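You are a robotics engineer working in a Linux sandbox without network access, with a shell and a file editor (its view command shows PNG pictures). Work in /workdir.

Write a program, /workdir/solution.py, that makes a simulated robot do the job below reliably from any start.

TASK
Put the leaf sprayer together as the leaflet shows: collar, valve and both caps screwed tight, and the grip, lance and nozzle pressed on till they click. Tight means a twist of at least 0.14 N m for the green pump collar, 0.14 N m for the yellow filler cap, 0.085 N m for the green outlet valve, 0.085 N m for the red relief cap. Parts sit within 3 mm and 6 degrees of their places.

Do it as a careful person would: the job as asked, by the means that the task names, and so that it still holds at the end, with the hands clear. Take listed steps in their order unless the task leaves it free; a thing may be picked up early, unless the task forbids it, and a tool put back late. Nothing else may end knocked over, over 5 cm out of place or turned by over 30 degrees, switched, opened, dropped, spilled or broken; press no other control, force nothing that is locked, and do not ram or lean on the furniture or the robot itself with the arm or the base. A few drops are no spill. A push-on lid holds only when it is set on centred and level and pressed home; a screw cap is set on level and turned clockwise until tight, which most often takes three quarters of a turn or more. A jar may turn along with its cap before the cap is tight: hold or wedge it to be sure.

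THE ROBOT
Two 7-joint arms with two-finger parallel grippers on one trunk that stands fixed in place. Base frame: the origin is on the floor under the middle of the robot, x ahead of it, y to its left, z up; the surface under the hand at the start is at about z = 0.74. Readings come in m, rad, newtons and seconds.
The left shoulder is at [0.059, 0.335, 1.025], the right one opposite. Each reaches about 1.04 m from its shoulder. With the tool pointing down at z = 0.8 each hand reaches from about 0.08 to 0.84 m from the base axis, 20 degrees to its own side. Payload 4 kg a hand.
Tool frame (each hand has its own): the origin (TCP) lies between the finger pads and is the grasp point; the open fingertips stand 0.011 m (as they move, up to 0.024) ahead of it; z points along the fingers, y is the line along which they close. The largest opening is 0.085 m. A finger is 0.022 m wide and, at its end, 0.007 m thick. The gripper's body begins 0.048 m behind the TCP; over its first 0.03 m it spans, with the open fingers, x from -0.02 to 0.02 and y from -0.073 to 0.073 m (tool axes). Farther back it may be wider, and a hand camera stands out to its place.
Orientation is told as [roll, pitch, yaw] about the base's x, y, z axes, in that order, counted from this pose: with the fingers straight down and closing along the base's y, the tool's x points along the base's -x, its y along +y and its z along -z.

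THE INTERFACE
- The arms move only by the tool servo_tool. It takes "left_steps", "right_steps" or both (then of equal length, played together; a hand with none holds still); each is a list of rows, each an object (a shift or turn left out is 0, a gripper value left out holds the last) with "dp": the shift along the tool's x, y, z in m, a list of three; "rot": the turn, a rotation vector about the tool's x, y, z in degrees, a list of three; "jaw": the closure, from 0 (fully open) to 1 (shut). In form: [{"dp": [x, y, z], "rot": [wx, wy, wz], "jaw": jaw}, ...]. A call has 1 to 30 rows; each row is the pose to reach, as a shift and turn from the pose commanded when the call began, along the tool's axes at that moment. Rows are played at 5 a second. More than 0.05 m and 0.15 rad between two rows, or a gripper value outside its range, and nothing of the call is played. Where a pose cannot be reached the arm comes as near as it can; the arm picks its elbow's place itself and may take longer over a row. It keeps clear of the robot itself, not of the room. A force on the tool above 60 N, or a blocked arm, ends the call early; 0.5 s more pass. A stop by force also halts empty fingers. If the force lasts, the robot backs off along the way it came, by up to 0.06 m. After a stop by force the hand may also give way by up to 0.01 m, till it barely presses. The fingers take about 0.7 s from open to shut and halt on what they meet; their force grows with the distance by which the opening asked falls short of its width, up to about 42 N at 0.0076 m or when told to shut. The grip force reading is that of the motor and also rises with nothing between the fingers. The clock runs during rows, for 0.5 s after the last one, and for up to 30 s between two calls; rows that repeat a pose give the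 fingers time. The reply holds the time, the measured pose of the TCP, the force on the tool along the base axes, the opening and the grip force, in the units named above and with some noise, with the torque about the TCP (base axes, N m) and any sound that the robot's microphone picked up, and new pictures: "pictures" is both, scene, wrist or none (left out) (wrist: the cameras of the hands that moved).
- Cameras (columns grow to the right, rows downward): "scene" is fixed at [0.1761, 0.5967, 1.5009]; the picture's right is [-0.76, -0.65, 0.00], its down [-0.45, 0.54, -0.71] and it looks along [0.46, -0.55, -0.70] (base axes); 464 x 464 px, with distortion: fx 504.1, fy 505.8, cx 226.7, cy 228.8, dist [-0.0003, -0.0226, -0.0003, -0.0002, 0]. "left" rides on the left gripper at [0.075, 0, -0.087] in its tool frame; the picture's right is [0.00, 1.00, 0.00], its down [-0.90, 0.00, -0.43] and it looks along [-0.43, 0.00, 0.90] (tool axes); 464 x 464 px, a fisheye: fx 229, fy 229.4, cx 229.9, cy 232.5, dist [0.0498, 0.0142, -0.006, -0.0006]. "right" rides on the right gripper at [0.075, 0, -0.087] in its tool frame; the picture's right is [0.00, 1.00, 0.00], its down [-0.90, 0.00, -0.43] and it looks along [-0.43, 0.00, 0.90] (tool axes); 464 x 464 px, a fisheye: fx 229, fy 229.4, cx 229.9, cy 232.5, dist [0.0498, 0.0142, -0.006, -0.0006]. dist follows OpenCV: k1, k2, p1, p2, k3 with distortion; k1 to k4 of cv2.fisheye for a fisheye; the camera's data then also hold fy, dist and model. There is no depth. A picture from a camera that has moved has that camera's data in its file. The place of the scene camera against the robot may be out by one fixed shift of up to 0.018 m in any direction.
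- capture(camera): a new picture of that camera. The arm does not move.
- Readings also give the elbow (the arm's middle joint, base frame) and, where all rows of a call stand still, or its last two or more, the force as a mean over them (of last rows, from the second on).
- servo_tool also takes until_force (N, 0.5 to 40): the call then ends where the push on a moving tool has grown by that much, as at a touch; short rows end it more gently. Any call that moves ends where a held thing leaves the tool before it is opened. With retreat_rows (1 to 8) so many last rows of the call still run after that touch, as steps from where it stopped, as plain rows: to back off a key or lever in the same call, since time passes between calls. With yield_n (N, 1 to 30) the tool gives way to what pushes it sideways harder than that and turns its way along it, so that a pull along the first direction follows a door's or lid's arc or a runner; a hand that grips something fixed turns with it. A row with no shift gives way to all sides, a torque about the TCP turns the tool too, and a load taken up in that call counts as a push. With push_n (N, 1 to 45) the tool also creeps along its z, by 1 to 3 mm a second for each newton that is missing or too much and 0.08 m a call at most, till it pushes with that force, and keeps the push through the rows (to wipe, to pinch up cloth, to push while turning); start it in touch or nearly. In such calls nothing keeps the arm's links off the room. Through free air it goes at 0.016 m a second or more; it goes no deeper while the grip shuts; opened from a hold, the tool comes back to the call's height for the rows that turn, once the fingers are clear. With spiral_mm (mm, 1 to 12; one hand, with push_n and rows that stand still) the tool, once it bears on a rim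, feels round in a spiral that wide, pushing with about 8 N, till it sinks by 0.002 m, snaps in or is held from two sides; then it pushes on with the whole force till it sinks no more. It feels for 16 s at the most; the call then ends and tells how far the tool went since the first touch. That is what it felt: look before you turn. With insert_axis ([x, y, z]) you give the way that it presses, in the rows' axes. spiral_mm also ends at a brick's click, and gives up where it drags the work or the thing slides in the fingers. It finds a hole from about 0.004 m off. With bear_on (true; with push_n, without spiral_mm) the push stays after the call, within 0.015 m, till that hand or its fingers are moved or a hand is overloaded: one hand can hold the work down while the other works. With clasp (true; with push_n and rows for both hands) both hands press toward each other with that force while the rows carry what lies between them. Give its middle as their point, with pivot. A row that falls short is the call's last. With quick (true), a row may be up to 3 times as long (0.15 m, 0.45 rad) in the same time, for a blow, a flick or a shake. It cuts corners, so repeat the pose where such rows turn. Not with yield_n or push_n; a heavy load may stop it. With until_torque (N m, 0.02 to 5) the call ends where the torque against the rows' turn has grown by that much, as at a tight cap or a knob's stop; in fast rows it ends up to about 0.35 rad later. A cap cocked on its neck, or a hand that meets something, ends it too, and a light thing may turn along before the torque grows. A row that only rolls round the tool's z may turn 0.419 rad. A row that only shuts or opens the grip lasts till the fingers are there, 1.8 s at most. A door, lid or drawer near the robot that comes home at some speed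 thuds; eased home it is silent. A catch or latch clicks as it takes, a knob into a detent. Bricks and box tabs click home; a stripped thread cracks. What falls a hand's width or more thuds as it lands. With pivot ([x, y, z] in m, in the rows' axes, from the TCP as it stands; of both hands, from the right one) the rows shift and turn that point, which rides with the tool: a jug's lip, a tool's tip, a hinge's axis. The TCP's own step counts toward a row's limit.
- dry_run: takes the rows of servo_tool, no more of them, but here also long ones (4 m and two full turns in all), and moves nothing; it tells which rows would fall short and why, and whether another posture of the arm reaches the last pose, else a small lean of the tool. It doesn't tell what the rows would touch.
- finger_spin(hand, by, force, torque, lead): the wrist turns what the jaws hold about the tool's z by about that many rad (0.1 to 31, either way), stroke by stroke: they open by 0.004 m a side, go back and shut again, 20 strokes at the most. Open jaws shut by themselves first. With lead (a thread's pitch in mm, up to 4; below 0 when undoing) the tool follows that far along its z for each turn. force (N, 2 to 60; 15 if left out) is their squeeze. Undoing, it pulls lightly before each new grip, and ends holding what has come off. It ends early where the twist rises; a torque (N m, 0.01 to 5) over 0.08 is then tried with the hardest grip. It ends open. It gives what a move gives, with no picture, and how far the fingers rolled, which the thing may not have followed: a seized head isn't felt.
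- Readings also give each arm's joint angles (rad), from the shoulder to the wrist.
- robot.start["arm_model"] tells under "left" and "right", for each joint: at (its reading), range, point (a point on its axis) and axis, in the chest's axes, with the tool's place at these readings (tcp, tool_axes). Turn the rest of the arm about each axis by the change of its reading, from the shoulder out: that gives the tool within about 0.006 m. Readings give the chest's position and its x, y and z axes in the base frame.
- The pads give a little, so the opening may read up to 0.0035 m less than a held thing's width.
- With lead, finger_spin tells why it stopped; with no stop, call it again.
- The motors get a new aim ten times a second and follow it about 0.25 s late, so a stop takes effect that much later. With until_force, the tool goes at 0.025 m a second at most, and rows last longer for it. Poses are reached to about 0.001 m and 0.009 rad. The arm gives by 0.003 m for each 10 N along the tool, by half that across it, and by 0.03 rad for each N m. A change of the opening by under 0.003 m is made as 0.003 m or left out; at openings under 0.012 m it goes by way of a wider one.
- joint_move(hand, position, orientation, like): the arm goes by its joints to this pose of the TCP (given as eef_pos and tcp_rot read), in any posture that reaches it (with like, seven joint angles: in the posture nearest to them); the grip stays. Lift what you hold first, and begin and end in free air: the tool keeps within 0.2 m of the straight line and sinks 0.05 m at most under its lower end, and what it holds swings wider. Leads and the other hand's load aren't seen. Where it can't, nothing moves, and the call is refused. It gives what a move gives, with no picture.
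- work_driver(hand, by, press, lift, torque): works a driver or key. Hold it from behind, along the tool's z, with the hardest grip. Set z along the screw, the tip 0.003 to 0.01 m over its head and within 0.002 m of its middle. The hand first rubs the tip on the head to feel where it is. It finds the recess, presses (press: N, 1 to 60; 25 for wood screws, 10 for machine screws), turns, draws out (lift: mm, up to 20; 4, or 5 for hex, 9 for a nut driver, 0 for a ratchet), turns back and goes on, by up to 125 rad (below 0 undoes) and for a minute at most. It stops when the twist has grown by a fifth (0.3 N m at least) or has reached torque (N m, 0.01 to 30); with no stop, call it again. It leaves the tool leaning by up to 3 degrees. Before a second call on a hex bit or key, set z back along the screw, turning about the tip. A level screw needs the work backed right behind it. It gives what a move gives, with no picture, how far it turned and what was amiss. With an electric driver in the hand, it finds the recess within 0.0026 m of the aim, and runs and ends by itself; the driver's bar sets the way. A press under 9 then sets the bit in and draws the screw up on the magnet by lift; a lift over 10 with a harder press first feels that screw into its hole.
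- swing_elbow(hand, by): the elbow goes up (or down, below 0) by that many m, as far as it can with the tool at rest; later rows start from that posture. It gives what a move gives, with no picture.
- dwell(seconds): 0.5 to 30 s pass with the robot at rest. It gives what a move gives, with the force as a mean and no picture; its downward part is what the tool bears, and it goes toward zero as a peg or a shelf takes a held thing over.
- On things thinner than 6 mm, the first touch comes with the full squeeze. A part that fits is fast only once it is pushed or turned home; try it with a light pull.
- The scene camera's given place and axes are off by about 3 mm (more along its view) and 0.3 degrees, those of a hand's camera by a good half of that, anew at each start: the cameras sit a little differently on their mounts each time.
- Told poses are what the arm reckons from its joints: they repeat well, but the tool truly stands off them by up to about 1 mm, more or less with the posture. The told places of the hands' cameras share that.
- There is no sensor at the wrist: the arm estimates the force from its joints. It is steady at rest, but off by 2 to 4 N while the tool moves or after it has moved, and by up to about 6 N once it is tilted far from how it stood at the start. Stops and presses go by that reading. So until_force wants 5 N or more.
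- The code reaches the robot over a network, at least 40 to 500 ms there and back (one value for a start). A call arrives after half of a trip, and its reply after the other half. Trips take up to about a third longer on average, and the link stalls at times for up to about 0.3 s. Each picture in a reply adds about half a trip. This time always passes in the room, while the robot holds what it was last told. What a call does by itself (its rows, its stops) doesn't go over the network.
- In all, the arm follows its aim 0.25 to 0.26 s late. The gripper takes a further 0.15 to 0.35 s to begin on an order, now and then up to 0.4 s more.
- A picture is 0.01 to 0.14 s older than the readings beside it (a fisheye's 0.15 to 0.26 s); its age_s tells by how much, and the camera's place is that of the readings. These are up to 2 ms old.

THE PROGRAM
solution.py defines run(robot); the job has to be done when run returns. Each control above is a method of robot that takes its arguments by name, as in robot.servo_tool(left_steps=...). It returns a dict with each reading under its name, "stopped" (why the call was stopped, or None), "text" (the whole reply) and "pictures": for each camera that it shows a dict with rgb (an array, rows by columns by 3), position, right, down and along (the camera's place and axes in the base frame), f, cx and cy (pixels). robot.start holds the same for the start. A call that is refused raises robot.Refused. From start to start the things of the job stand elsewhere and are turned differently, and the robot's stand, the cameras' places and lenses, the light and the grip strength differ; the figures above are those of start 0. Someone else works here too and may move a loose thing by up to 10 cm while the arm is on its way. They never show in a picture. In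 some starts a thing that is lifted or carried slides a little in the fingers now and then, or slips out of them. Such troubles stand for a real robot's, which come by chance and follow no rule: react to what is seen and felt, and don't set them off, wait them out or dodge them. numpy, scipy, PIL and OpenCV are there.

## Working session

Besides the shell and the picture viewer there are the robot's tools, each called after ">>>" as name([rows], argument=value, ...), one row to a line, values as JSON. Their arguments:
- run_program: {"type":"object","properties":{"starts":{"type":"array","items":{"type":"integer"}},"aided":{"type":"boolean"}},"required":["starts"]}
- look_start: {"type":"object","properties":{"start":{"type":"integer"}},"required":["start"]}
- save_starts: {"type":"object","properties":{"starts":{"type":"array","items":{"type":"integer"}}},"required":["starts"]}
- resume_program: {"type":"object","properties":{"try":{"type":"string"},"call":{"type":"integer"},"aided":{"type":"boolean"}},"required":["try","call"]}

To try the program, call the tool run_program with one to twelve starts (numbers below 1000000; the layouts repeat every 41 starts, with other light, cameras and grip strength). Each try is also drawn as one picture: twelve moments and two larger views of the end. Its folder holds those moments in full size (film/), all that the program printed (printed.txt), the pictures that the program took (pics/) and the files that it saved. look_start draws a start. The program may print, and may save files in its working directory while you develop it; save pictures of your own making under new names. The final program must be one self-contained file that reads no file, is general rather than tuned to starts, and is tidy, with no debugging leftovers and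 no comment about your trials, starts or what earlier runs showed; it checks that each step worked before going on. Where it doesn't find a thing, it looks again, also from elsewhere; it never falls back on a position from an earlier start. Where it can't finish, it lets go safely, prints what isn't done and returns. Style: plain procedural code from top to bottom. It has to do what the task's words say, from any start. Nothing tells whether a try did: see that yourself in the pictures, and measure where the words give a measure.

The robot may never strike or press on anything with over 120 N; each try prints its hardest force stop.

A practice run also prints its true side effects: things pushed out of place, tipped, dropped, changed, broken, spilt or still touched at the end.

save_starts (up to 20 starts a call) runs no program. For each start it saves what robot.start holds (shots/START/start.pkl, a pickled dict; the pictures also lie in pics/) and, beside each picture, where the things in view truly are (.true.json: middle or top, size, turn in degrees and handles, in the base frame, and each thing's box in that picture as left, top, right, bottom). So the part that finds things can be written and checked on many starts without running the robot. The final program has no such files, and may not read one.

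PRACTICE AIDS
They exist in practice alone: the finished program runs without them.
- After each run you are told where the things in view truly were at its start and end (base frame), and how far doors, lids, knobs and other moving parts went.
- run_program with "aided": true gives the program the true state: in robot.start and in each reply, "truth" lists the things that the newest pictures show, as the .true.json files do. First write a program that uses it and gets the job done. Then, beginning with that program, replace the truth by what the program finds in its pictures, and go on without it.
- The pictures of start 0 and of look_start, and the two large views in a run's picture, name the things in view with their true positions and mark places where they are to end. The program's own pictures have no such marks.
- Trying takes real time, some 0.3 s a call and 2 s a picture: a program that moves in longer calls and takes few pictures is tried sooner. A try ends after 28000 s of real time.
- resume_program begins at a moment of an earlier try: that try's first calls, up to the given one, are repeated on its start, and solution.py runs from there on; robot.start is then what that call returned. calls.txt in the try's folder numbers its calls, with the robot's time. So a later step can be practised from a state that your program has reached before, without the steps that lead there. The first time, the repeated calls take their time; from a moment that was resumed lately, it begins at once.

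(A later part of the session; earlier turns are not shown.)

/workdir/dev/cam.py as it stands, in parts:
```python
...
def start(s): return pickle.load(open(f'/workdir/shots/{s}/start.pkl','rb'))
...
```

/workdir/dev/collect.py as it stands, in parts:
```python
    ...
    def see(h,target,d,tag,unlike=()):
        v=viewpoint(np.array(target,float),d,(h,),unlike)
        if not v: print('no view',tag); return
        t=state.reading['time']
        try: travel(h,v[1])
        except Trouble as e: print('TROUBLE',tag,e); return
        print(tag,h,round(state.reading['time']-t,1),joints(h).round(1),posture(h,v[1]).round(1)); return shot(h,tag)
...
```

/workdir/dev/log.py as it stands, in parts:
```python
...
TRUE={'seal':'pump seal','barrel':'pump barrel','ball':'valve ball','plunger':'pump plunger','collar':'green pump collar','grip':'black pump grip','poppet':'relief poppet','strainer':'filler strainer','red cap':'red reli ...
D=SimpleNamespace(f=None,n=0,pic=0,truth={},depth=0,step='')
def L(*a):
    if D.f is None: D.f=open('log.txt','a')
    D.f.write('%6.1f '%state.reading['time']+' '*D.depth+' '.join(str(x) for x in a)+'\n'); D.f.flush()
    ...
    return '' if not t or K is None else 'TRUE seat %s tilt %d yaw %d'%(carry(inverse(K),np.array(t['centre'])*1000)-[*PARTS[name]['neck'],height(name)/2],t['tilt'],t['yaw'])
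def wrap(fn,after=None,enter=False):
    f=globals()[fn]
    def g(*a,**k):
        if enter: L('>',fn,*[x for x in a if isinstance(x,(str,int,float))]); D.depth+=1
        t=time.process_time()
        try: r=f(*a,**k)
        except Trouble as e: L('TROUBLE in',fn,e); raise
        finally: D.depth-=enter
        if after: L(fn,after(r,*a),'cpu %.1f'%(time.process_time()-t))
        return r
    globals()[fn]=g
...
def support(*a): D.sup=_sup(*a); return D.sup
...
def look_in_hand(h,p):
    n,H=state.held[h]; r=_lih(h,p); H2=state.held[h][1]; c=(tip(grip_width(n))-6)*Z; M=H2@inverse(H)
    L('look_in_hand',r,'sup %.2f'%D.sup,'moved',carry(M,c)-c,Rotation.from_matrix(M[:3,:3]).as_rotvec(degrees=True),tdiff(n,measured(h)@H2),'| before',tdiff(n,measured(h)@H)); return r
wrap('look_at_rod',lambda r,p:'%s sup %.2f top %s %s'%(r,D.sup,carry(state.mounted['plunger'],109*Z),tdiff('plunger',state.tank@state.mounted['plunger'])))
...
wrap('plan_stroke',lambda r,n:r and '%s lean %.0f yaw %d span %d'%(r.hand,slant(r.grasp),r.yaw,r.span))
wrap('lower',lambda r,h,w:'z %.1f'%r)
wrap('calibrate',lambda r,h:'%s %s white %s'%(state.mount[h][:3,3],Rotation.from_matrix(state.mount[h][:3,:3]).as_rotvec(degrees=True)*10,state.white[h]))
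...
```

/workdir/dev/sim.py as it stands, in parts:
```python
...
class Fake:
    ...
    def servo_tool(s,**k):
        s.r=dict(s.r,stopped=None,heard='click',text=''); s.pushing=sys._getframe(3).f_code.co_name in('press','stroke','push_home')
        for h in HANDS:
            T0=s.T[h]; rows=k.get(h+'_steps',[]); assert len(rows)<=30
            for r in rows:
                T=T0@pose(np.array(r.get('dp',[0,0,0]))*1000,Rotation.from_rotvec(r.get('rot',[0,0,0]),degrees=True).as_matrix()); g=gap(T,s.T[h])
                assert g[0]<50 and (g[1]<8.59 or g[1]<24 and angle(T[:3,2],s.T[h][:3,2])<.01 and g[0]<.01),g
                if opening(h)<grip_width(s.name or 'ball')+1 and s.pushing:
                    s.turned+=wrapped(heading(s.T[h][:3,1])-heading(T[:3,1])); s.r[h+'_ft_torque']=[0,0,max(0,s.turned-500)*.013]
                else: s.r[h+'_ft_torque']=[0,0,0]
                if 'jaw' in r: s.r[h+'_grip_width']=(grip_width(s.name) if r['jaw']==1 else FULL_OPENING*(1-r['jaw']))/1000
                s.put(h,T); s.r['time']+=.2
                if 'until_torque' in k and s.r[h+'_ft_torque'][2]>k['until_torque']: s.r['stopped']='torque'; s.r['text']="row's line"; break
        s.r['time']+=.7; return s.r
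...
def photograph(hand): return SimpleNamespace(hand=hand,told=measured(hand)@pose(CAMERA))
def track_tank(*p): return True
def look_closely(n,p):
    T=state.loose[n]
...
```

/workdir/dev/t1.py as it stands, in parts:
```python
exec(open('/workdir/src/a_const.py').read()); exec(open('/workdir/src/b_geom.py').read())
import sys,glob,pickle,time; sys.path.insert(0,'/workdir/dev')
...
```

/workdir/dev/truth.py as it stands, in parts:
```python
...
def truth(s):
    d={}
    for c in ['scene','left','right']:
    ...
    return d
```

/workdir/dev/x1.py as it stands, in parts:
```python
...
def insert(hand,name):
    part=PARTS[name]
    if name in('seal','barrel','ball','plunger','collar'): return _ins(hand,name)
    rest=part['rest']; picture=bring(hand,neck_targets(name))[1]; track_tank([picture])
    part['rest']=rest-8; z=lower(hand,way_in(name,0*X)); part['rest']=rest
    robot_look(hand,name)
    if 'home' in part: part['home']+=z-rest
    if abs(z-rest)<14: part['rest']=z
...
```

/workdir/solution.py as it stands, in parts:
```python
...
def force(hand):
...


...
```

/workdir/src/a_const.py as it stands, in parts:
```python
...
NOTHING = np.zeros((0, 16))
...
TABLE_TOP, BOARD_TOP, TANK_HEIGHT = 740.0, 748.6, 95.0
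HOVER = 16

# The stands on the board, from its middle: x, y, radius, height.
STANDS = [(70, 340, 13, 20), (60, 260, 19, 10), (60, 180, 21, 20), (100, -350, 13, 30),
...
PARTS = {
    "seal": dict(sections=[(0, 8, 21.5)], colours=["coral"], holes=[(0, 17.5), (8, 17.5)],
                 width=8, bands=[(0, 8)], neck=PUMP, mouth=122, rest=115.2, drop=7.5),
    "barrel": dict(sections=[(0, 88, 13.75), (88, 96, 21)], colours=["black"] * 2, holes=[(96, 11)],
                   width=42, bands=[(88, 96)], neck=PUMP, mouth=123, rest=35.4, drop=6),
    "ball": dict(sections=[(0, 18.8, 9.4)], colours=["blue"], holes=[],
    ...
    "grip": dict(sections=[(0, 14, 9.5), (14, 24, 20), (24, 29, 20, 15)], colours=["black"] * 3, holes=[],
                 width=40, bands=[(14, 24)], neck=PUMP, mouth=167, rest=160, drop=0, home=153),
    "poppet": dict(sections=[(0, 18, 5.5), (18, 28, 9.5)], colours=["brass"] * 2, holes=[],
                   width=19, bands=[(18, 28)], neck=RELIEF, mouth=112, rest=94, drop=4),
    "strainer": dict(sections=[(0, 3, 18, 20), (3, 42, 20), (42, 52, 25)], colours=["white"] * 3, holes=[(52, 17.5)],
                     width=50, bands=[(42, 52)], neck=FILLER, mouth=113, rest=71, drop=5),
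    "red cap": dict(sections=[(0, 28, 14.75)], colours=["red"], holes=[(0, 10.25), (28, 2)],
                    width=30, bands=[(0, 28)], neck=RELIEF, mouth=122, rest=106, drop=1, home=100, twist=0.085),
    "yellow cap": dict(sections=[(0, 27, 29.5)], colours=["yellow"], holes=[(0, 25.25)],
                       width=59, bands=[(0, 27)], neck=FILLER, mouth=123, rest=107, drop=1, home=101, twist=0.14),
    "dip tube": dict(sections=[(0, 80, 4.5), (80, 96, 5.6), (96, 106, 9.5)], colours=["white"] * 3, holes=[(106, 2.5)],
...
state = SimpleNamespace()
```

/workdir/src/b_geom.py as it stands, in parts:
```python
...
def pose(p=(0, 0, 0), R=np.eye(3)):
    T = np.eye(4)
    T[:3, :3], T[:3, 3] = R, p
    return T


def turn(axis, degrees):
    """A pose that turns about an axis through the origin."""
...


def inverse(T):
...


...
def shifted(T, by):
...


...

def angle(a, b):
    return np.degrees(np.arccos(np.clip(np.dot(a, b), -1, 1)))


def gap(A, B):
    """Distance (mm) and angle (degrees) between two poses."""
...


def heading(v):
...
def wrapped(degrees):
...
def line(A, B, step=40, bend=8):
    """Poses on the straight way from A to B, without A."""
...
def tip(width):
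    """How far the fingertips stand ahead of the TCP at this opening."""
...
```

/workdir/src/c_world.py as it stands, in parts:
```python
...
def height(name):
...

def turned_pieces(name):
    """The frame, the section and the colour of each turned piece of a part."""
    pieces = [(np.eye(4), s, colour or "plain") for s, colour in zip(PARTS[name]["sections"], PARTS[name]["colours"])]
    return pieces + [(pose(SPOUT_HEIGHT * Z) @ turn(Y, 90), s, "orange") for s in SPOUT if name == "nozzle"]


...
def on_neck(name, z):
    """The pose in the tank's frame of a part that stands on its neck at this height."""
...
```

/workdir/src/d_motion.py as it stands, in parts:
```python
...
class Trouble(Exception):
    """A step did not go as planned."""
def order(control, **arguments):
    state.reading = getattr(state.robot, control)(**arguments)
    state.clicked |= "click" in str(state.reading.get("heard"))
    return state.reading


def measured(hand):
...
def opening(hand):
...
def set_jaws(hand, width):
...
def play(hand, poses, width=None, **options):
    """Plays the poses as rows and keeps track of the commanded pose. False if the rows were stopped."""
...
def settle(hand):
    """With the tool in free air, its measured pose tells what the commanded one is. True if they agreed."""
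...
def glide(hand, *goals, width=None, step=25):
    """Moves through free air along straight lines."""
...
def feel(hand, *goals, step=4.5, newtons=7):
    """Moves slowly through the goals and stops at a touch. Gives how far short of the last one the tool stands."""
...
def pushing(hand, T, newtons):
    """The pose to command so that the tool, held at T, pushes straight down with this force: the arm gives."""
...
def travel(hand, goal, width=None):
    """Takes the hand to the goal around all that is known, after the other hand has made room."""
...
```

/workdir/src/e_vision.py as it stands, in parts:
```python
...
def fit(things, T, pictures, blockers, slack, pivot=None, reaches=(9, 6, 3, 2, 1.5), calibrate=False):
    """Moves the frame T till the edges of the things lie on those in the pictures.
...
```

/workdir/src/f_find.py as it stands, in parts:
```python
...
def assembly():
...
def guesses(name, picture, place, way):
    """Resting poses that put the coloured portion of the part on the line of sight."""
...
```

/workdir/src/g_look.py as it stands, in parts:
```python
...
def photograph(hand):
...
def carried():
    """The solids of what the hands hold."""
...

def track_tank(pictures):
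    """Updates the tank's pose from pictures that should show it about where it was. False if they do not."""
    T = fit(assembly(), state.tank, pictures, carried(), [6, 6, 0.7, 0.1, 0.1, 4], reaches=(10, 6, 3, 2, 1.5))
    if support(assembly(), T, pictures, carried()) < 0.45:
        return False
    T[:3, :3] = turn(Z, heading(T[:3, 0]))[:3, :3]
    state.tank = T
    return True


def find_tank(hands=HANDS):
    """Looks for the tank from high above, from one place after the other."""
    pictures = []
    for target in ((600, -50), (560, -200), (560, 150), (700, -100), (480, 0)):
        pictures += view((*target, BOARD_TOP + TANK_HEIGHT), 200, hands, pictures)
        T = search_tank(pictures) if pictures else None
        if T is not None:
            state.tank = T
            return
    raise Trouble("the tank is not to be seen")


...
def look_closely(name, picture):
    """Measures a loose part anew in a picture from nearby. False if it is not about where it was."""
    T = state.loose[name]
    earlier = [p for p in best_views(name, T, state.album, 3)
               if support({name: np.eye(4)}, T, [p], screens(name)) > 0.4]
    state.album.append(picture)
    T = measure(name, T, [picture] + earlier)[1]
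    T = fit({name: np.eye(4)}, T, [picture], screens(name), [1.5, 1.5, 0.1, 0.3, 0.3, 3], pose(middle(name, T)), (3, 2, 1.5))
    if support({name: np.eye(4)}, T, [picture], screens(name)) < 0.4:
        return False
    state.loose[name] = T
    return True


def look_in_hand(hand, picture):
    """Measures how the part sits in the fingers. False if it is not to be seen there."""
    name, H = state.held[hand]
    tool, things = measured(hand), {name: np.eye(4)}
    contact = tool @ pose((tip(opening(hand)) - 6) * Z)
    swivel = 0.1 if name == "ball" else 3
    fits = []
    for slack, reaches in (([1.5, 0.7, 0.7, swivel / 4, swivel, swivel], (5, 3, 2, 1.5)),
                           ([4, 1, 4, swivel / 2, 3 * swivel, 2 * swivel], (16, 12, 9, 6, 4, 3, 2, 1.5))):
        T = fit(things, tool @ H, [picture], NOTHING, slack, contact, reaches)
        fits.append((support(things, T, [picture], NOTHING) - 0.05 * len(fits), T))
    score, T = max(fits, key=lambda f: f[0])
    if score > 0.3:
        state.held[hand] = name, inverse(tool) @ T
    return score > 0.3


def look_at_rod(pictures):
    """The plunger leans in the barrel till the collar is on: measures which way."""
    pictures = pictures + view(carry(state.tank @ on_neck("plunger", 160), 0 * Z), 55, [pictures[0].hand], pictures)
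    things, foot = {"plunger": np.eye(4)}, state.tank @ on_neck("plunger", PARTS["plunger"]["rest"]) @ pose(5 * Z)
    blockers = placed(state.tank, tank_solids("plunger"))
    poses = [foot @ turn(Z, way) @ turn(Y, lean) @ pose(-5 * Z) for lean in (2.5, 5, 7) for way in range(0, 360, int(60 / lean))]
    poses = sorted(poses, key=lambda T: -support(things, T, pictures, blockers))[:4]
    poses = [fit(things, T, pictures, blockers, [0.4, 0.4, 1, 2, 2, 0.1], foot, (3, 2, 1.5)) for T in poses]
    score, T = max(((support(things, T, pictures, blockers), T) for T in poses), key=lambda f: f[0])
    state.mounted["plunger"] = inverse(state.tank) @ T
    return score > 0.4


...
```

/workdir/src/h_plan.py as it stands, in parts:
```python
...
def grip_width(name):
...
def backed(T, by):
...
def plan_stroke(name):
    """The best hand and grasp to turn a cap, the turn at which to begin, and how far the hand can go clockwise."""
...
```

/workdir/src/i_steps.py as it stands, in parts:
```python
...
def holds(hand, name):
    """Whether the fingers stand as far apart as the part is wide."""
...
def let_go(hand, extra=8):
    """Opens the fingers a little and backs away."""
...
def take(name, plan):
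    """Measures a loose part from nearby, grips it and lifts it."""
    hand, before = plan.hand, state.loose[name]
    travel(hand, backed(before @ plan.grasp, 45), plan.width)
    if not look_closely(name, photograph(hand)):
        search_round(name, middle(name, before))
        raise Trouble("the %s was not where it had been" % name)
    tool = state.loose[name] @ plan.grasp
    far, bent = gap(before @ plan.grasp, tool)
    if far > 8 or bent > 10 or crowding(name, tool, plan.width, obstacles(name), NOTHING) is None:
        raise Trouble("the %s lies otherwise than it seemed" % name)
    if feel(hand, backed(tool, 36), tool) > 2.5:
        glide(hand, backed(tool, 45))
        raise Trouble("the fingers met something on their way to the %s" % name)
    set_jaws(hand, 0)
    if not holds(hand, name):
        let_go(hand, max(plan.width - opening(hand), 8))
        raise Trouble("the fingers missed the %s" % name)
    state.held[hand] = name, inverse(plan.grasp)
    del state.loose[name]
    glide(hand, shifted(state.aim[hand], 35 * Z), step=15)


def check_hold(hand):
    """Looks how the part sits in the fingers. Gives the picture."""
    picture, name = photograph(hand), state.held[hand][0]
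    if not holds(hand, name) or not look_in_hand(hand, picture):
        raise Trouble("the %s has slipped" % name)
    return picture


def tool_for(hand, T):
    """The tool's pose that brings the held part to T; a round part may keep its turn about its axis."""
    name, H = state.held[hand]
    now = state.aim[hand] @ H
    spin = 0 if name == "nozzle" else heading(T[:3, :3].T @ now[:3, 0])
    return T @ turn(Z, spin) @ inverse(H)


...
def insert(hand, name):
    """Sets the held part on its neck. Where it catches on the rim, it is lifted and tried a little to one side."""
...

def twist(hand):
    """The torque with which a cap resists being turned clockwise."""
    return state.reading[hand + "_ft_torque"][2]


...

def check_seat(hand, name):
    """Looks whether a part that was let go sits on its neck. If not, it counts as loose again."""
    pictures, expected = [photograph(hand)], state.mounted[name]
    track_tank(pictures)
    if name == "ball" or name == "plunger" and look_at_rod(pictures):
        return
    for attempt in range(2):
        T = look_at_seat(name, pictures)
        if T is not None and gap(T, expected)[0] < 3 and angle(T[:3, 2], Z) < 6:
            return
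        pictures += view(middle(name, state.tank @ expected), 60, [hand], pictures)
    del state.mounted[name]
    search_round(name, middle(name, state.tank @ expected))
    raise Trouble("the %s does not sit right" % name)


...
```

View /workdir/dev/a.png

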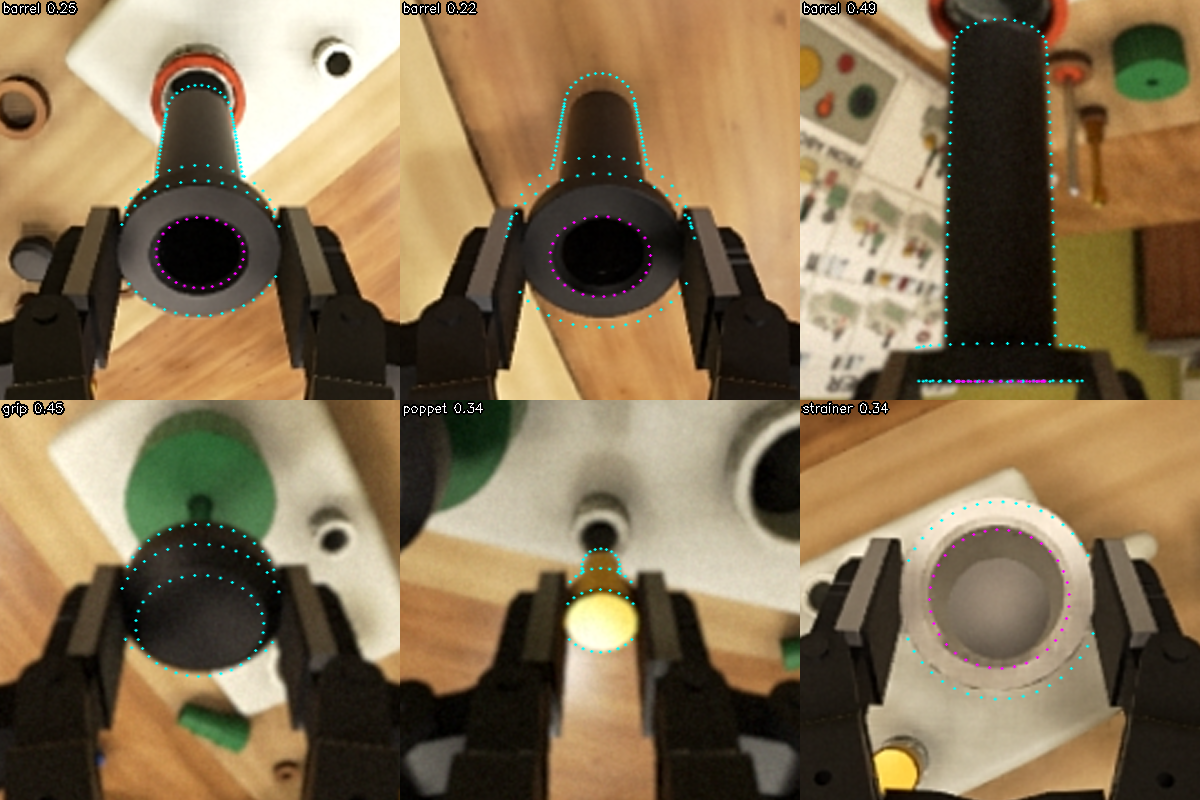

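```bash
cd /workdir && python3 - <<'E'
s=open('src/d_motion.py').read()
s=s.replace('''state.clicked |= "click" in str(state.reading.get("heard"))''','''state.clicked |= any(sound in str(state.reading.get("heard")) for sound in ("click", "snap"))''')
open('src/d_motion.py','w').write(s)
s=open('src/c_world.py').read()
s=s.replace('''def turned_pieces(name):''','''def spun_like(name, T, like):
    """The pose T of a part; a round one is turned about its axis to be as near as it can to the pose like."""
    return T if name == "nozzle" else T @ turn(Z, heading(T[:3, :3].T @ like[:3, 0]))


def turned_pieces(name):''')
open('src/c_world.py','w').write(s)
s=open('src/b_geom.py').read()
s=s.replace('''def angle(a, b):''','''def swung(T, point, degrees):
    """T turned about the upright line through the point."""
    return pose(point) @ turn(Z, degrees) @ pose(-point) @ T


def angle(a, b):''')
open('src/b_geom.py','w').write(s)
s=open('src/g_look.py').read()
a=s.index('def track_tank'); b=s.index('def find_tank')
s=s[:a]+'''def track_tank(pictures, guesses=()):
    """Updates the tank's pose from pictures that show it about where it was, or at one of the guesses. False if not."""
    fits = [fit(assembly(), T, pictures, carried(), [6, 6, 0.7, 0.1, 0.1, 4], reaches=(10, 6, 3, 2, 1.5))
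            for T in (state.tank, *guesses)]
    score, T = max(((support(assembly(), T, pictures, carried()), T) for T in fits), key=lambda f: f[0])
    if score > 0.45:
        state.tank = pose(T[:3, 3]) @ turn(Z, heading(T[:3, 0]))
    return score > 0.45


'''+s[b:]
s=s.replace("    state.loose[name] = T\n    return True","    state.loose[name] = spun_like(name, T, state.loose[name])\n    return True")
a=s.index('def look_in_hand'); b=s.index('def look_at_rod')
s=s[:a]+'''def look_in_hand(hand, picture):
    """Measures how the part sits in the fingers; that it has slid far is believed only where it is plain to see."""
    name, H = state.held[hand]
    tool, things = measured(hand), {name: np.eye(4)}
    contact = tool @ pose((tip(opening(hand)) - 6) * Z)
    swivel = 0.1 if name == "ball" else 1
    near = fit(things, tool @ H, [picture], NOTHING, [0.6, 0.5, 0.15, 0.3 * swivel, 0.6 * swivel, swivel], contact, (3, 2, 1.5))
    far = fit(things, tool @ H, [picture], NOTHING, [4, 1, 4, swivel, 9 * swivel, 6 * swivel], contact, (16, 12, 9, 6, 4, 3, 2, 1.5))
    slid = support(things, far, [picture], NOTHING) > max(support(things, near, [picture], NOTHING) + 0.2, 0.5)
    state.held[hand] = name, spun_like(name, inverse(tool) @ (far if slid else near), H)


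'''+s[b:]
open('src/g_look.py','w').write(s)
s=open('src/i_steps.py').read()
s=s.replace('''    if not holds(hand, name) or not look_in_hand(hand, picture):
        raise Trouble("the %s has slipped" % name)
''','''    if not holds(hand, name):
        raise Trouble("the %s has slipped" % name)
    look_in_hand(hand, picture)
''')
s=s.replace('''    now = state.aim[hand] @ H
    spin = 0 if name == "nozzle" else heading(T[:3, :3].T @ now[:3, 0])
    return T @ turn(Z, spin) @ inverse(H)
''','''    return spun_like(name, T, state.aim[hand] @ H) @ inverse(H)
''')
a=s.index('def twist(hand)'); b=s.index('def check_seat')
s=s[:a]+'''def wind(hand, tool, axis, degrees, newtons):
    """Bears down on the gripped cap and turns it clockwise. Gives the tool's new pose and whether the twist stopped it."""
    goal = pushing(hand, tool, newtons)
    if gap(goal, state.aim[hand])[0] > 2:
        play(hand, line(state.aim[hand], goal, 5) + [goal])

    def after(by):
        return shifted(swung(tool, axis, -by), -by / 360 * THREAD_LEAD * Z)

    way = np.linspace(0, degrees, int(np.ceil(degrees / (8 if degrees > 40 else 5))) + 1)[1:]
    stopped = not play(hand, [pushing(hand, after(by), newtons) for by in way], until_torque=0.33)
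    if stopped:
        degrees = np.clip(wrapped(heading(tool[:3, 1]) - heading(measured(hand)[:3, 1]) - degrees / 2) + degrees / 2, 1, degrees)
        state.aim[hand] = after(degrees)
    return after(degrees), degrees, stopped


def tank_follows(hand, axis, degrees):
    """By how many degrees the tank has turned along with a cap."""
    before = state.tank
    if not track_tank([photograph(hand)], [swung(before, axis, -by) for by in np.arange(5, degrees + 3, 5)]):
        raise Trouble("the tank is not where it was")
    return wrapped(heading(before[:3, 0]) - heading(state.tank[:3, 0]))


def stroke(name, plan, tool, turned):
    """Grips the cap and turns it as far as the hand goes. Gives how far it is turned now, and whether it is tight.

    The hand bears down meanwhile, so that friction holds the tank against more than the twist that is asked for.
    The cap is tight where the tank, so held, begins to turn along.
    """
    hand, axis, left, tight, wary = plan.hand, (tool @ inverse(plan.grasp))[:3, 3], plan.span, False, 0
    set_jaws(hand, 0)
    if not holds(hand, name):
        let_go(hand)
        raise Trouble("the fingers missed the %s" % name)
    while left > 5 and not tight:
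        free = FREE_TURN - turned
        degrees = min(left, 10 if wary else np.clip(free, 20, 160))
        tool, degrees, stopped = wind(hand, tool, axis, degrees, 12 if wary else 18)
        followed = tank_follows(hand, axis, degrees) if free < degrees + 1 or stopped or wary else 0
        left, turned, tight = left - degrees, turned + degrees - followed, followed > 2.5 and not stopped
        wary = 2 if stopped else max(wary - 1, 0)
        state.mounted[name][2, 3] = max(PARTS[name]["rest"] - turned / 360 * THREAD_LEAD, PARTS[name]["home"])
    play(hand, line(state.aim[hand], tool, 6) + [tool])
    set_jaws(hand, grip_width(name) + 9)
    settle(hand)
    return turned, tight


def screw(name):
    """Turns a cap clockwise, stroke by stroke, till it is tight."""
    plan, turned = plan_stroke(name), (PARTS[name]["rest"] - state.mounted[name][2, 3]) / THREAD_LEAD * 360
    if plan is None:
        raise Trouble("no hand can turn the %s" % name)
    hand = plan.hand

    def first_pose():
        return state.tank @ on_neck(name, state.mounted[name][2, 3]) @ turn(Z, plan.yaw) @ plan.grasp

    travel(hand, backed(first_pose(), 40), grip_width(name) + 9)
    for count in range(1500 // plan.span + 1):
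        if not track_tank([photograph(hand)]):
            raise Trouble("the tank is not where it was")
        tool = first_pose()
        if feel(hand, *[backed(tool, 32)][count:], tool) > 2.5:
            raise Trouble("the fingers met something on their way to the %s" % name)
        turned, tight = stroke(name, plan, tool, turned)
        end = state.aim[hand]
        if tight:
            glide(hand, backed(end, 40))
            return
        axis, back = (end @ inverse(plan.grasp))[:3, 3], (heading(tool[:3, 1]) - heading(end[:3, 1])) % 360
        way = [swung(end, axis, by) for by in np.linspace(0, back, int(back / 8.2) + 2)[1:]]
        play(hand, way + way[-1:])
        settle(hand)
    raise Trouble("the %s does not get tight" % name)


'''+s[b:]
open('src/i_steps.py','w').write(s)
s=open('src/a_const.py').read()
s=s.replace("HOVER = 16\n","HOVER = 16\nTHREAD_LEAD, FREE_TURN = 3, 640  # mm a turn; the degrees that a cap goes at least before it is tight\n")
s=s.replace("mouth=167, rest=160, drop=0, home=153","mouth=167, rest=156, drop=0, home=154.9").replace("rest=94, drop=4","rest=93.4, drop=4").replace("rest=71, drop=5","rest=70.4, drop=5")
s=s.replace("mouth=122, rest=106, drop=1, home=100, twist=0.085","mouth=122, rest=106.4, drop=1, home=100.4, twist=0.085").replace("rest=107, drop=1, home=101","rest=107, drop=1, home=100.9")
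open('src/a_const.py','w').write(s)
s=open('dev/log.py').read()
s=s.replace("""L('look_in_hand',r,'sup %.2f'%D.sup,""","""L('look_in_hand','sup %.2f'%support({n:np.eye(4)},measured(h)@H2,[p],NOTHING),""")
s=s.replace("wrap('lower',","wrap('tank_follows',lambda r,*a:'%.1f rel %s'%(r,rel(D.step)))\nwrap('lower',")
s=s.replace("def wrap(fn","""def rel(name):
    t,k=D.truth.get(TRUE[name]),D.truth.get('sprayer tank')
    return t and k and (wrapped(t['yaw']-k['yaw']),k['yaw'],round(t['centre'][2]*1000-BOARD_TOP-height(name)/2,1))
def wrap(fn""")
open('dev/log.py','w').write(s)
E
python3 - <<'E'
import sys; sys.path.insert(0,'/workdir/dev')
import cam
S=[1,9,22,3,0,2,5,7,8,12,4,15]
print({round(float(cam.start(s)['left_eef_pos'][0]),4):s for s in S})
import truth as TR
for s in range(41):
    t=TR.truth(s); print(s,t['sprayer tank']['centre'][:2],end='; ')
E
```

```text
{0.4899: 1, 0.4283: 9, 0.4276: 22, 0.4865: 3, 0.4753: 0, 0.3877: 2, 0.4209: 5, 0.4658: 7, 0.419: 8, 0.4696: 12, 0.4787: 4, 0.4129: 15}
0 [0.66, -0.125]; 1 [0.61, -0.075]; 2 [0.66, 0.025]; 3 [0.66, -0.025]; 4 [0.61, -0.075]; 5 [0.66, -0.075]; 6 [0.61, -0.075]; 7 [0.71, -0.075]; 8 [0.61, -0.075]; 9 [0.61, -0.025]; 10 [0.61, -0.075]; 11 [0.61, 0.025]; 12 [0.66, -0.125]; 13 [0.66, -0.125]; 14 [0.61, -0.125]; 15 [0.61, -0.175]; 16 [0.61, 0.025]; 17 [0.66, -0.075]; 18 [0.61, -0.075]; 19 [0.61, -0.075]; 20 [0.66, 0.025]; 21 [0.66, -0.075]; 22 [0.61, -0.025]; 23 [0.66, -0.025]; 24 [0.66, -0.125]; 25 [0.61, -0.075]; 26 [0.66, -0.125]; 27 [0.66, -0.075]; 28 [0.66, -0.125]; 29 [0.61, 0.025]; 30 [0.61, 0.025]; 31 [0.61, -0.125]; 32 [0.66, -0.125]; 33 [0.66, -0.175]; 34 [0.61, -0.075]; 35 [0.66, -0.125]; 36 [0.66, 0.025]; 37 [0.66, -0.125]; 38 [0.66, -0.025]; 39 [0.66, -0.125]; 40 [0.66, -0.025]; 
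```

```bash
cd /workdir && sed -i '/^_stroke=stroke/,$d' dev/x1.py && sed -i "s/if name in('seal','barrel','ball','plunger','collar'): return _ins/if name in('seal','barrel','ball','plunger','collar','grip','poppet','strainer','red cap','yellow cap'): return _ins/" dev/x1.py && cat > dev/x2.py <<'E'
WHO={0.4899: 1, 0.4283: 9, 0.4276: 22, 0.4865: 3, 0.4753: 0, 0.3877: 2, 0.4209: 5, 0.4658: 7, 0.419: 8, 0.4696: 12, 0.4787: 4, 0.4129: 15}
def who(): x=state.robot.start['left_eef_pos'][0]; return WHO[min(WHO,key=lambda k:abs(k-x))]
def strip_test(name,turned):
    plan=plan_stroke(name); hand=plan.hand; levels=[3,6,9,12,16,22,32]; steps=0
    def first_pose(): return state.tank @ on_neck(name, state.mounted[name][2, 3]) @ turn(Z, plan.yaw) @ plan.grasp
    travel(hand, backed(first_pose(), 40), grip_width(name) + 9)
    for count in range(14):
        track_tank([photograph(hand)]); tool=first=first_pose(); feel(hand, *[backed(tool, 32)][count:], tool)
        axis=(tool @ inverse(plan.grasp))[:3, 3]; set_jaws(hand,0); left=plan.span
        while left>5 and levels and steps<75:
            free=turned<630; deg=min(left,np.clip(630-turned,8,160)) if free else min(left,8); N=14 if free else levels[0]
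            goal=pushing(hand,tool,N); play(hand,line(state.aim[hand],goal,5)+[goal])
            after=lambda by: shifted(swung(tool,axis,-by),-by/120*Z)
            way=[pushing(hand,after(b),N) for b in np.linspace(0,deg,int(np.ceil(deg/8))+1)[1:]]
            play(hand,way+way[-1:]*2); tool=after(deg); left-=deg; Tz=state.reading[hand+'_ft_torque'][2]; Fz=force(hand)[2]; heard=state.reading.get('heard')
            f=tank_follows(hand,axis,min(deg,20)); turned+=deg-f; steps+=not free
            state.mounted[name][2, 3] = max(PARTS[name]["rest"] - turned / 120, PARTS[name]["home"])
            L('STRIP N %d Fz %.1f Tz %.2f turned %.0f followed %.1f'%(N,Fz,Tz,turned,f),rel(name),heard or '')
            if not free and f>3: levels.pop(0)
            if heard and 'crack' in str(heard): steps=max(steps,72)
        play(hand, line(state.aim[hand], tool, 6) + [tool]); set_jaws(hand, grip_width(name) + 9); settle(hand); end=state.aim[hand]
        if not levels or steps>=75: break
        back=(heading(first[:3, 1]) - heading(end[:3, 1])) % 360
        way = [swung(end, axis, by) for by in np.linspace(0, back, int(back / 8.2) + 2)[1:]]; play(hand, way + way[-1:]); settle(hand)
    glide(hand, backed(state.aim[hand], 40))
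_screw=screw
def screw(name):
    if who() in(1,9,3,4,15): return strip_test(name,0)
    _screw(name)
    if who()==22: strip_test(name,700)
    if name=='valve':
        photograph(state.at_work); dz=D.truth[TRUE[name]]['centre'][2]*1000-BOARD_TOP-height(name)/2; PARTS[name]['home']=dz; state.mounted[name][2,3]=dz
        for key in('mouth','rest','home'): PARTS['lance'][key]+=dz-100
_assemble=assemble
def assemble():
    w=who(); todo=['poppet','red cap'] if w in(1,9,22) else ['dip tube','valve'] if w in(3,4) else ['strainer','yellow cap'] if w==15 else ['dip tube','valve','lance','filter','nozzle']
    state.done=[n for n in PARTS if n not in todo]; _assemble()
E
cat src/[a-z]_*.py dev/log.py dev/x1.py dev/x2.py > solution.py; python3 -c "exec(open('solution.py').read())"
python3 - <<'E'
s=open('/workdir/dev/sim.py').read()
s=s.replace("def track_tank(*p): return True","def track_tank(*p): return True\ndef tank_follows(h,a,d): return min(d,max(0,F.turned-750))")
s=s.replace("in('press','stroke','push_home')","in('press','stroke','wind')").replace("max(0,s.turned-500)*.013","max(0,s.turned-720)*.013")
s=s.replace("if 'until_torque' in k and s.r[h+'_ft_torque'][2]>k['until_torque']:","if 'until_torque' in k and s.r[h+'_ft_torque'][2]>k['until_torque']+t0:").replace("T0=s.T[h]; rows","t0=s.r[h+'_ft_torque'][2]; T0=s.T[h]; rows")
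open('/workdir/dev/sim.py','w').write(s)
E
export OMP_NUM_THREADS=1 OPENBLAS_NUM_THREADS=1; (timeout 560 python3 dev/sim.py 0 7  > /tmp/a.txt 2>&1 & timeout 560 python3 dev/sim.py 6 9 > /tmp/b.txt 2>&1; wait); cat /tmp/a.txt /tmp/b.txt | uniq | cut -c1-700
```

```text
== start 0
The sprayer is put together.
  tank [660.  -99.5] cpu 23 sim 656 jm 0 ['seal HIT -3.0', 'c:(0, 310)', 'grip lean 34', 'r:(0, 100)', 'y:(0, 310)', 'v:(8, 160)']
== start 7
The sprayer is put together.
  tank [710.  -49.5] cpu 22 sim 684 jm 0 ['seal HIT -3.5', 'c:(16, 120)', 'r:(0, 100)', 'y:(0, 320)', 'v:(16, 90)', 'stage nozzle']
== start 6
The sprayer is put together.
  tank [610.  -49.5] cpu 37 sim 639 jm 0 ['seal HIT -3.0', 'c:(0, 320)', 'r:(0, 100)', 'y:(0, 320)', 'v:(0, 310)', 'stage nozzle', 'nozzle LIMIT [0.07 1.04 0.   0.45 0.43 2.09 0.83] 717']
== start 9
The sprayer is put together.
  tank [610.    0.5] cpu 40 sim 671 jm 0 ['None LIMIT [-0.01  0.22  0.    1.52  0.    1.4   3.15] 538', 'seal HIT -3.0', 'barrel lean 80', 'c:(0, 310)', 'red cap lean 56', 'r:(0, 100)', 'y:(0, 310)', 'v:(0, 320)', 'stage nozzle']
```

```bash
cd /workdir && ls && wc -l src/*.py dev/*.py && python -c "import ast;ast.parse(open('solution.py').read())" && cat dev/x1.py dev/x2.py
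```

```text
dev
pics
runs
shots
solution.py
src
start0
    98 src/a_const.py
   206 src/b_geom.py
    72 src/c_world.py
   249 src/d_motion.py
   222 src/e_vision.py
   165 src/f_find.py
   142 src/g_look.py
   205 src/h_plan.py
   314 src/i_steps.py
    39 dev/cam.py
    32 dev/col.py
    38 dev/collect.py
     5 dev/ds.py
    23 dev/e0.py
    21 dev/e1.py
    23 dev/exp.py
    19 dev/fake.py
    24 dev/lib0.py
    48 dev/lib1.py
    86 dev/log.py
     7 dev/mont.py
    37 dev/ports.py
    31 dev/prof.py
    73 dev/sim.py
     6 dev/snap.py
    19 dev/t1.py
    18 dev/t10.py
    24 dev/t11.py
    21 dev/t12.py
    14 dev/t2.py
    16 dev/t3.py
    12 dev/t4.py
    13 dev/t5.py
    17 dev/t6.py
    33 dev/t7.py
    14 dev/t8.py
     9 dev/t9.py
     6 dev/truth.py
     7 dev/up.py
    36 dev/vt.py
    33 dev/x1.py
    37 dev/x2.py
  2514 total
# tolerate unknown seat heights while they are being learned
_ins=insert
def insert(hand,name):
    part=PARTS[name]
    if name in('seal','barrel','ball','plunger','collar','grip','poppet','strainer','red cap','yellow cap'): return _ins(hand,name)
    rest=part['rest']; picture=bring(hand,neck_targets(name))[1]; track_tank([picture])
    part['rest']=rest-8; z=lower(hand,way_in(name,0*X)); part['rest']=rest
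    robot_look(hand,name)
    if 'home' in part: part['home']+=z-rest
    if abs(z-rest)<14: part['rest']=z
def robot_look(hand,name):
    p=photograph(hand); L(tseat(name))
_cs=check_seat
def check_seat(hand,name):
    ps=[photograph(hand)]; track_tank(ps)
    if name=='plunger': look_at_rod(ps)
    elif name!='ball':
        T=look_at_seat(name,ps)
        t=D.truth.get(TRUE[name])
        if t and name not in('seal','barrel','collar'):
            z=t['centre'][2]*1000-BOARD_TOP-height(name)/2
            if abs(z-state.mounted[name][2,3])<15:
                state.mounted[name][2,3]=z
                if 'twist' in PARTS[name]: PARTS[name]['home']=z-4
                else:
                    nxt={'valve':'lance','lance':'filter','filter':'nozzle'}.get(name)
                    for m in {'lance':['filter','nozzle']}.get(name,[]):
                        dz=z-147
                        for key in('mouth','rest','home'):
                            if key in PARTS[m]: PARTS[m][key]+=dz
_press=press
def press(h,n):
    r=_press(h,n); robot_look(h,D.step); return True
WHO={0.4899: 1, 0.4283: 9, 0.4276: 22, 0.4865: 3, 0.4753: 0, 0.3877: 2, 0.4209: 5, 0.4658: 7, 0.419: 8, 0.4696: 12, 0.4787: 4, 0.4129: 15}
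def who(): x=state.robot.start['left_eef_pos'][0]; return WHO[min(WHO,key=lambda k:abs(k-x))]
def strip_test(name,turned):
    plan=plan_stroke(name); hand=plan.hand; levels=[3,6,9,12,16,22,32]; steps=0
    def first_pose(): return state.tank @ on_neck(name, state.mounted[name][2, 3]) @ turn(Z, plan.yaw) @ plan.grasp
    travel(hand, backed(first_pose(), 40), grip_width(name) + 9)
    for count in range(14):
        track_tank([photograph(hand)]); tool=first=first_pose(); feel(hand, *[backed(tool, 32)][count:], tool)
        axis=(tool @ inverse(plan.grasp))[:3, 3]; set_jaws(hand,0); left=plan.span
        while left>5 and levels and steps<75:
            free=turned<630; deg=min(left,np.clip(630-turned,8,160)) if free else min(left,8); N=14 if free else levels[0]
            goal=pushing(hand,tool,N); play(hand,line(state.aim[hand],goal,5)+[goal])
            after=lambda by: shifted(swung(tool,axis,-by),-by/120*Z)
            way=[pushing(hand,after(b),N) for b in np.linspace(0,deg,int(np.ceil(deg/8))+1)[1:]]
            play(hand,way+way[-1:]*2); tool=after(deg); left-=deg; Tz=state.reading[hand+'_ft_torque'][2]; Fz=force(hand)[2]; heard=state.reading.get('heard')
            f=tank_follows(hand,axis,min(deg,20)); turned+=deg-f; steps+=not free
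            state.mounted[name][2, 3] = max(PARTS[name]["rest"] - turned / 120, PARTS[name]["home"])
            L('STRIP N %d Fz %.1f Tz %.2f turned %.0f followed %.1f'%(N,Fz,Tz,turned,f),rel(name),heard or '')
            if not free and f>3: levels.pop(0)
            if heard and 'crack' in str(heard): steps=max(steps,72)
        play(hand, line(state.aim[hand], tool, 6) + [tool]); set_jaws(hand, grip_width(name) + 9); settle(hand); end=state.aim[hand]
        if not levels or steps>=75: break
        back=(heading(first[:3, 1]) - heading(end[:3, 1])) % 360
        way = [swung(end, axis, by) for by in np.linspace(0, back, int(back / 8.2) + 2)[1:]]; play(hand, way + way[-1:]); settle(hand)
    glide(hand, backed(state.aim[hand], 40))
_screw=screw
def screw(name):
    if who() in(1,9,3,4,15): return strip_test(name,0)
    _screw(name)
    if who()==22: strip_test(name,700)
    if name=='valve':
        photograph(state.at_work); dz=D.truth[TRUE[name]]['centre'][2]*1000-BOARD_TOP-height(name)/2; PARTS[name]['home']=dz; state.mounted[name][2,3]=dz
        for key in('mouth','rest','home'): PARTS['lance'][key]+=dz-100
_assemble=assemble
def assemble():
    w=who(); todo=['poppet','red cap'] if w in(1,9,22) else ['dip tube','valve'] if w in(3,4) else ['strainer','yellow cap'] if w==15 else ['dip tube','valve','lance','filter','nozzle']
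    state.done=[n for n in PARTS if n not in todo]; _assemble()
```

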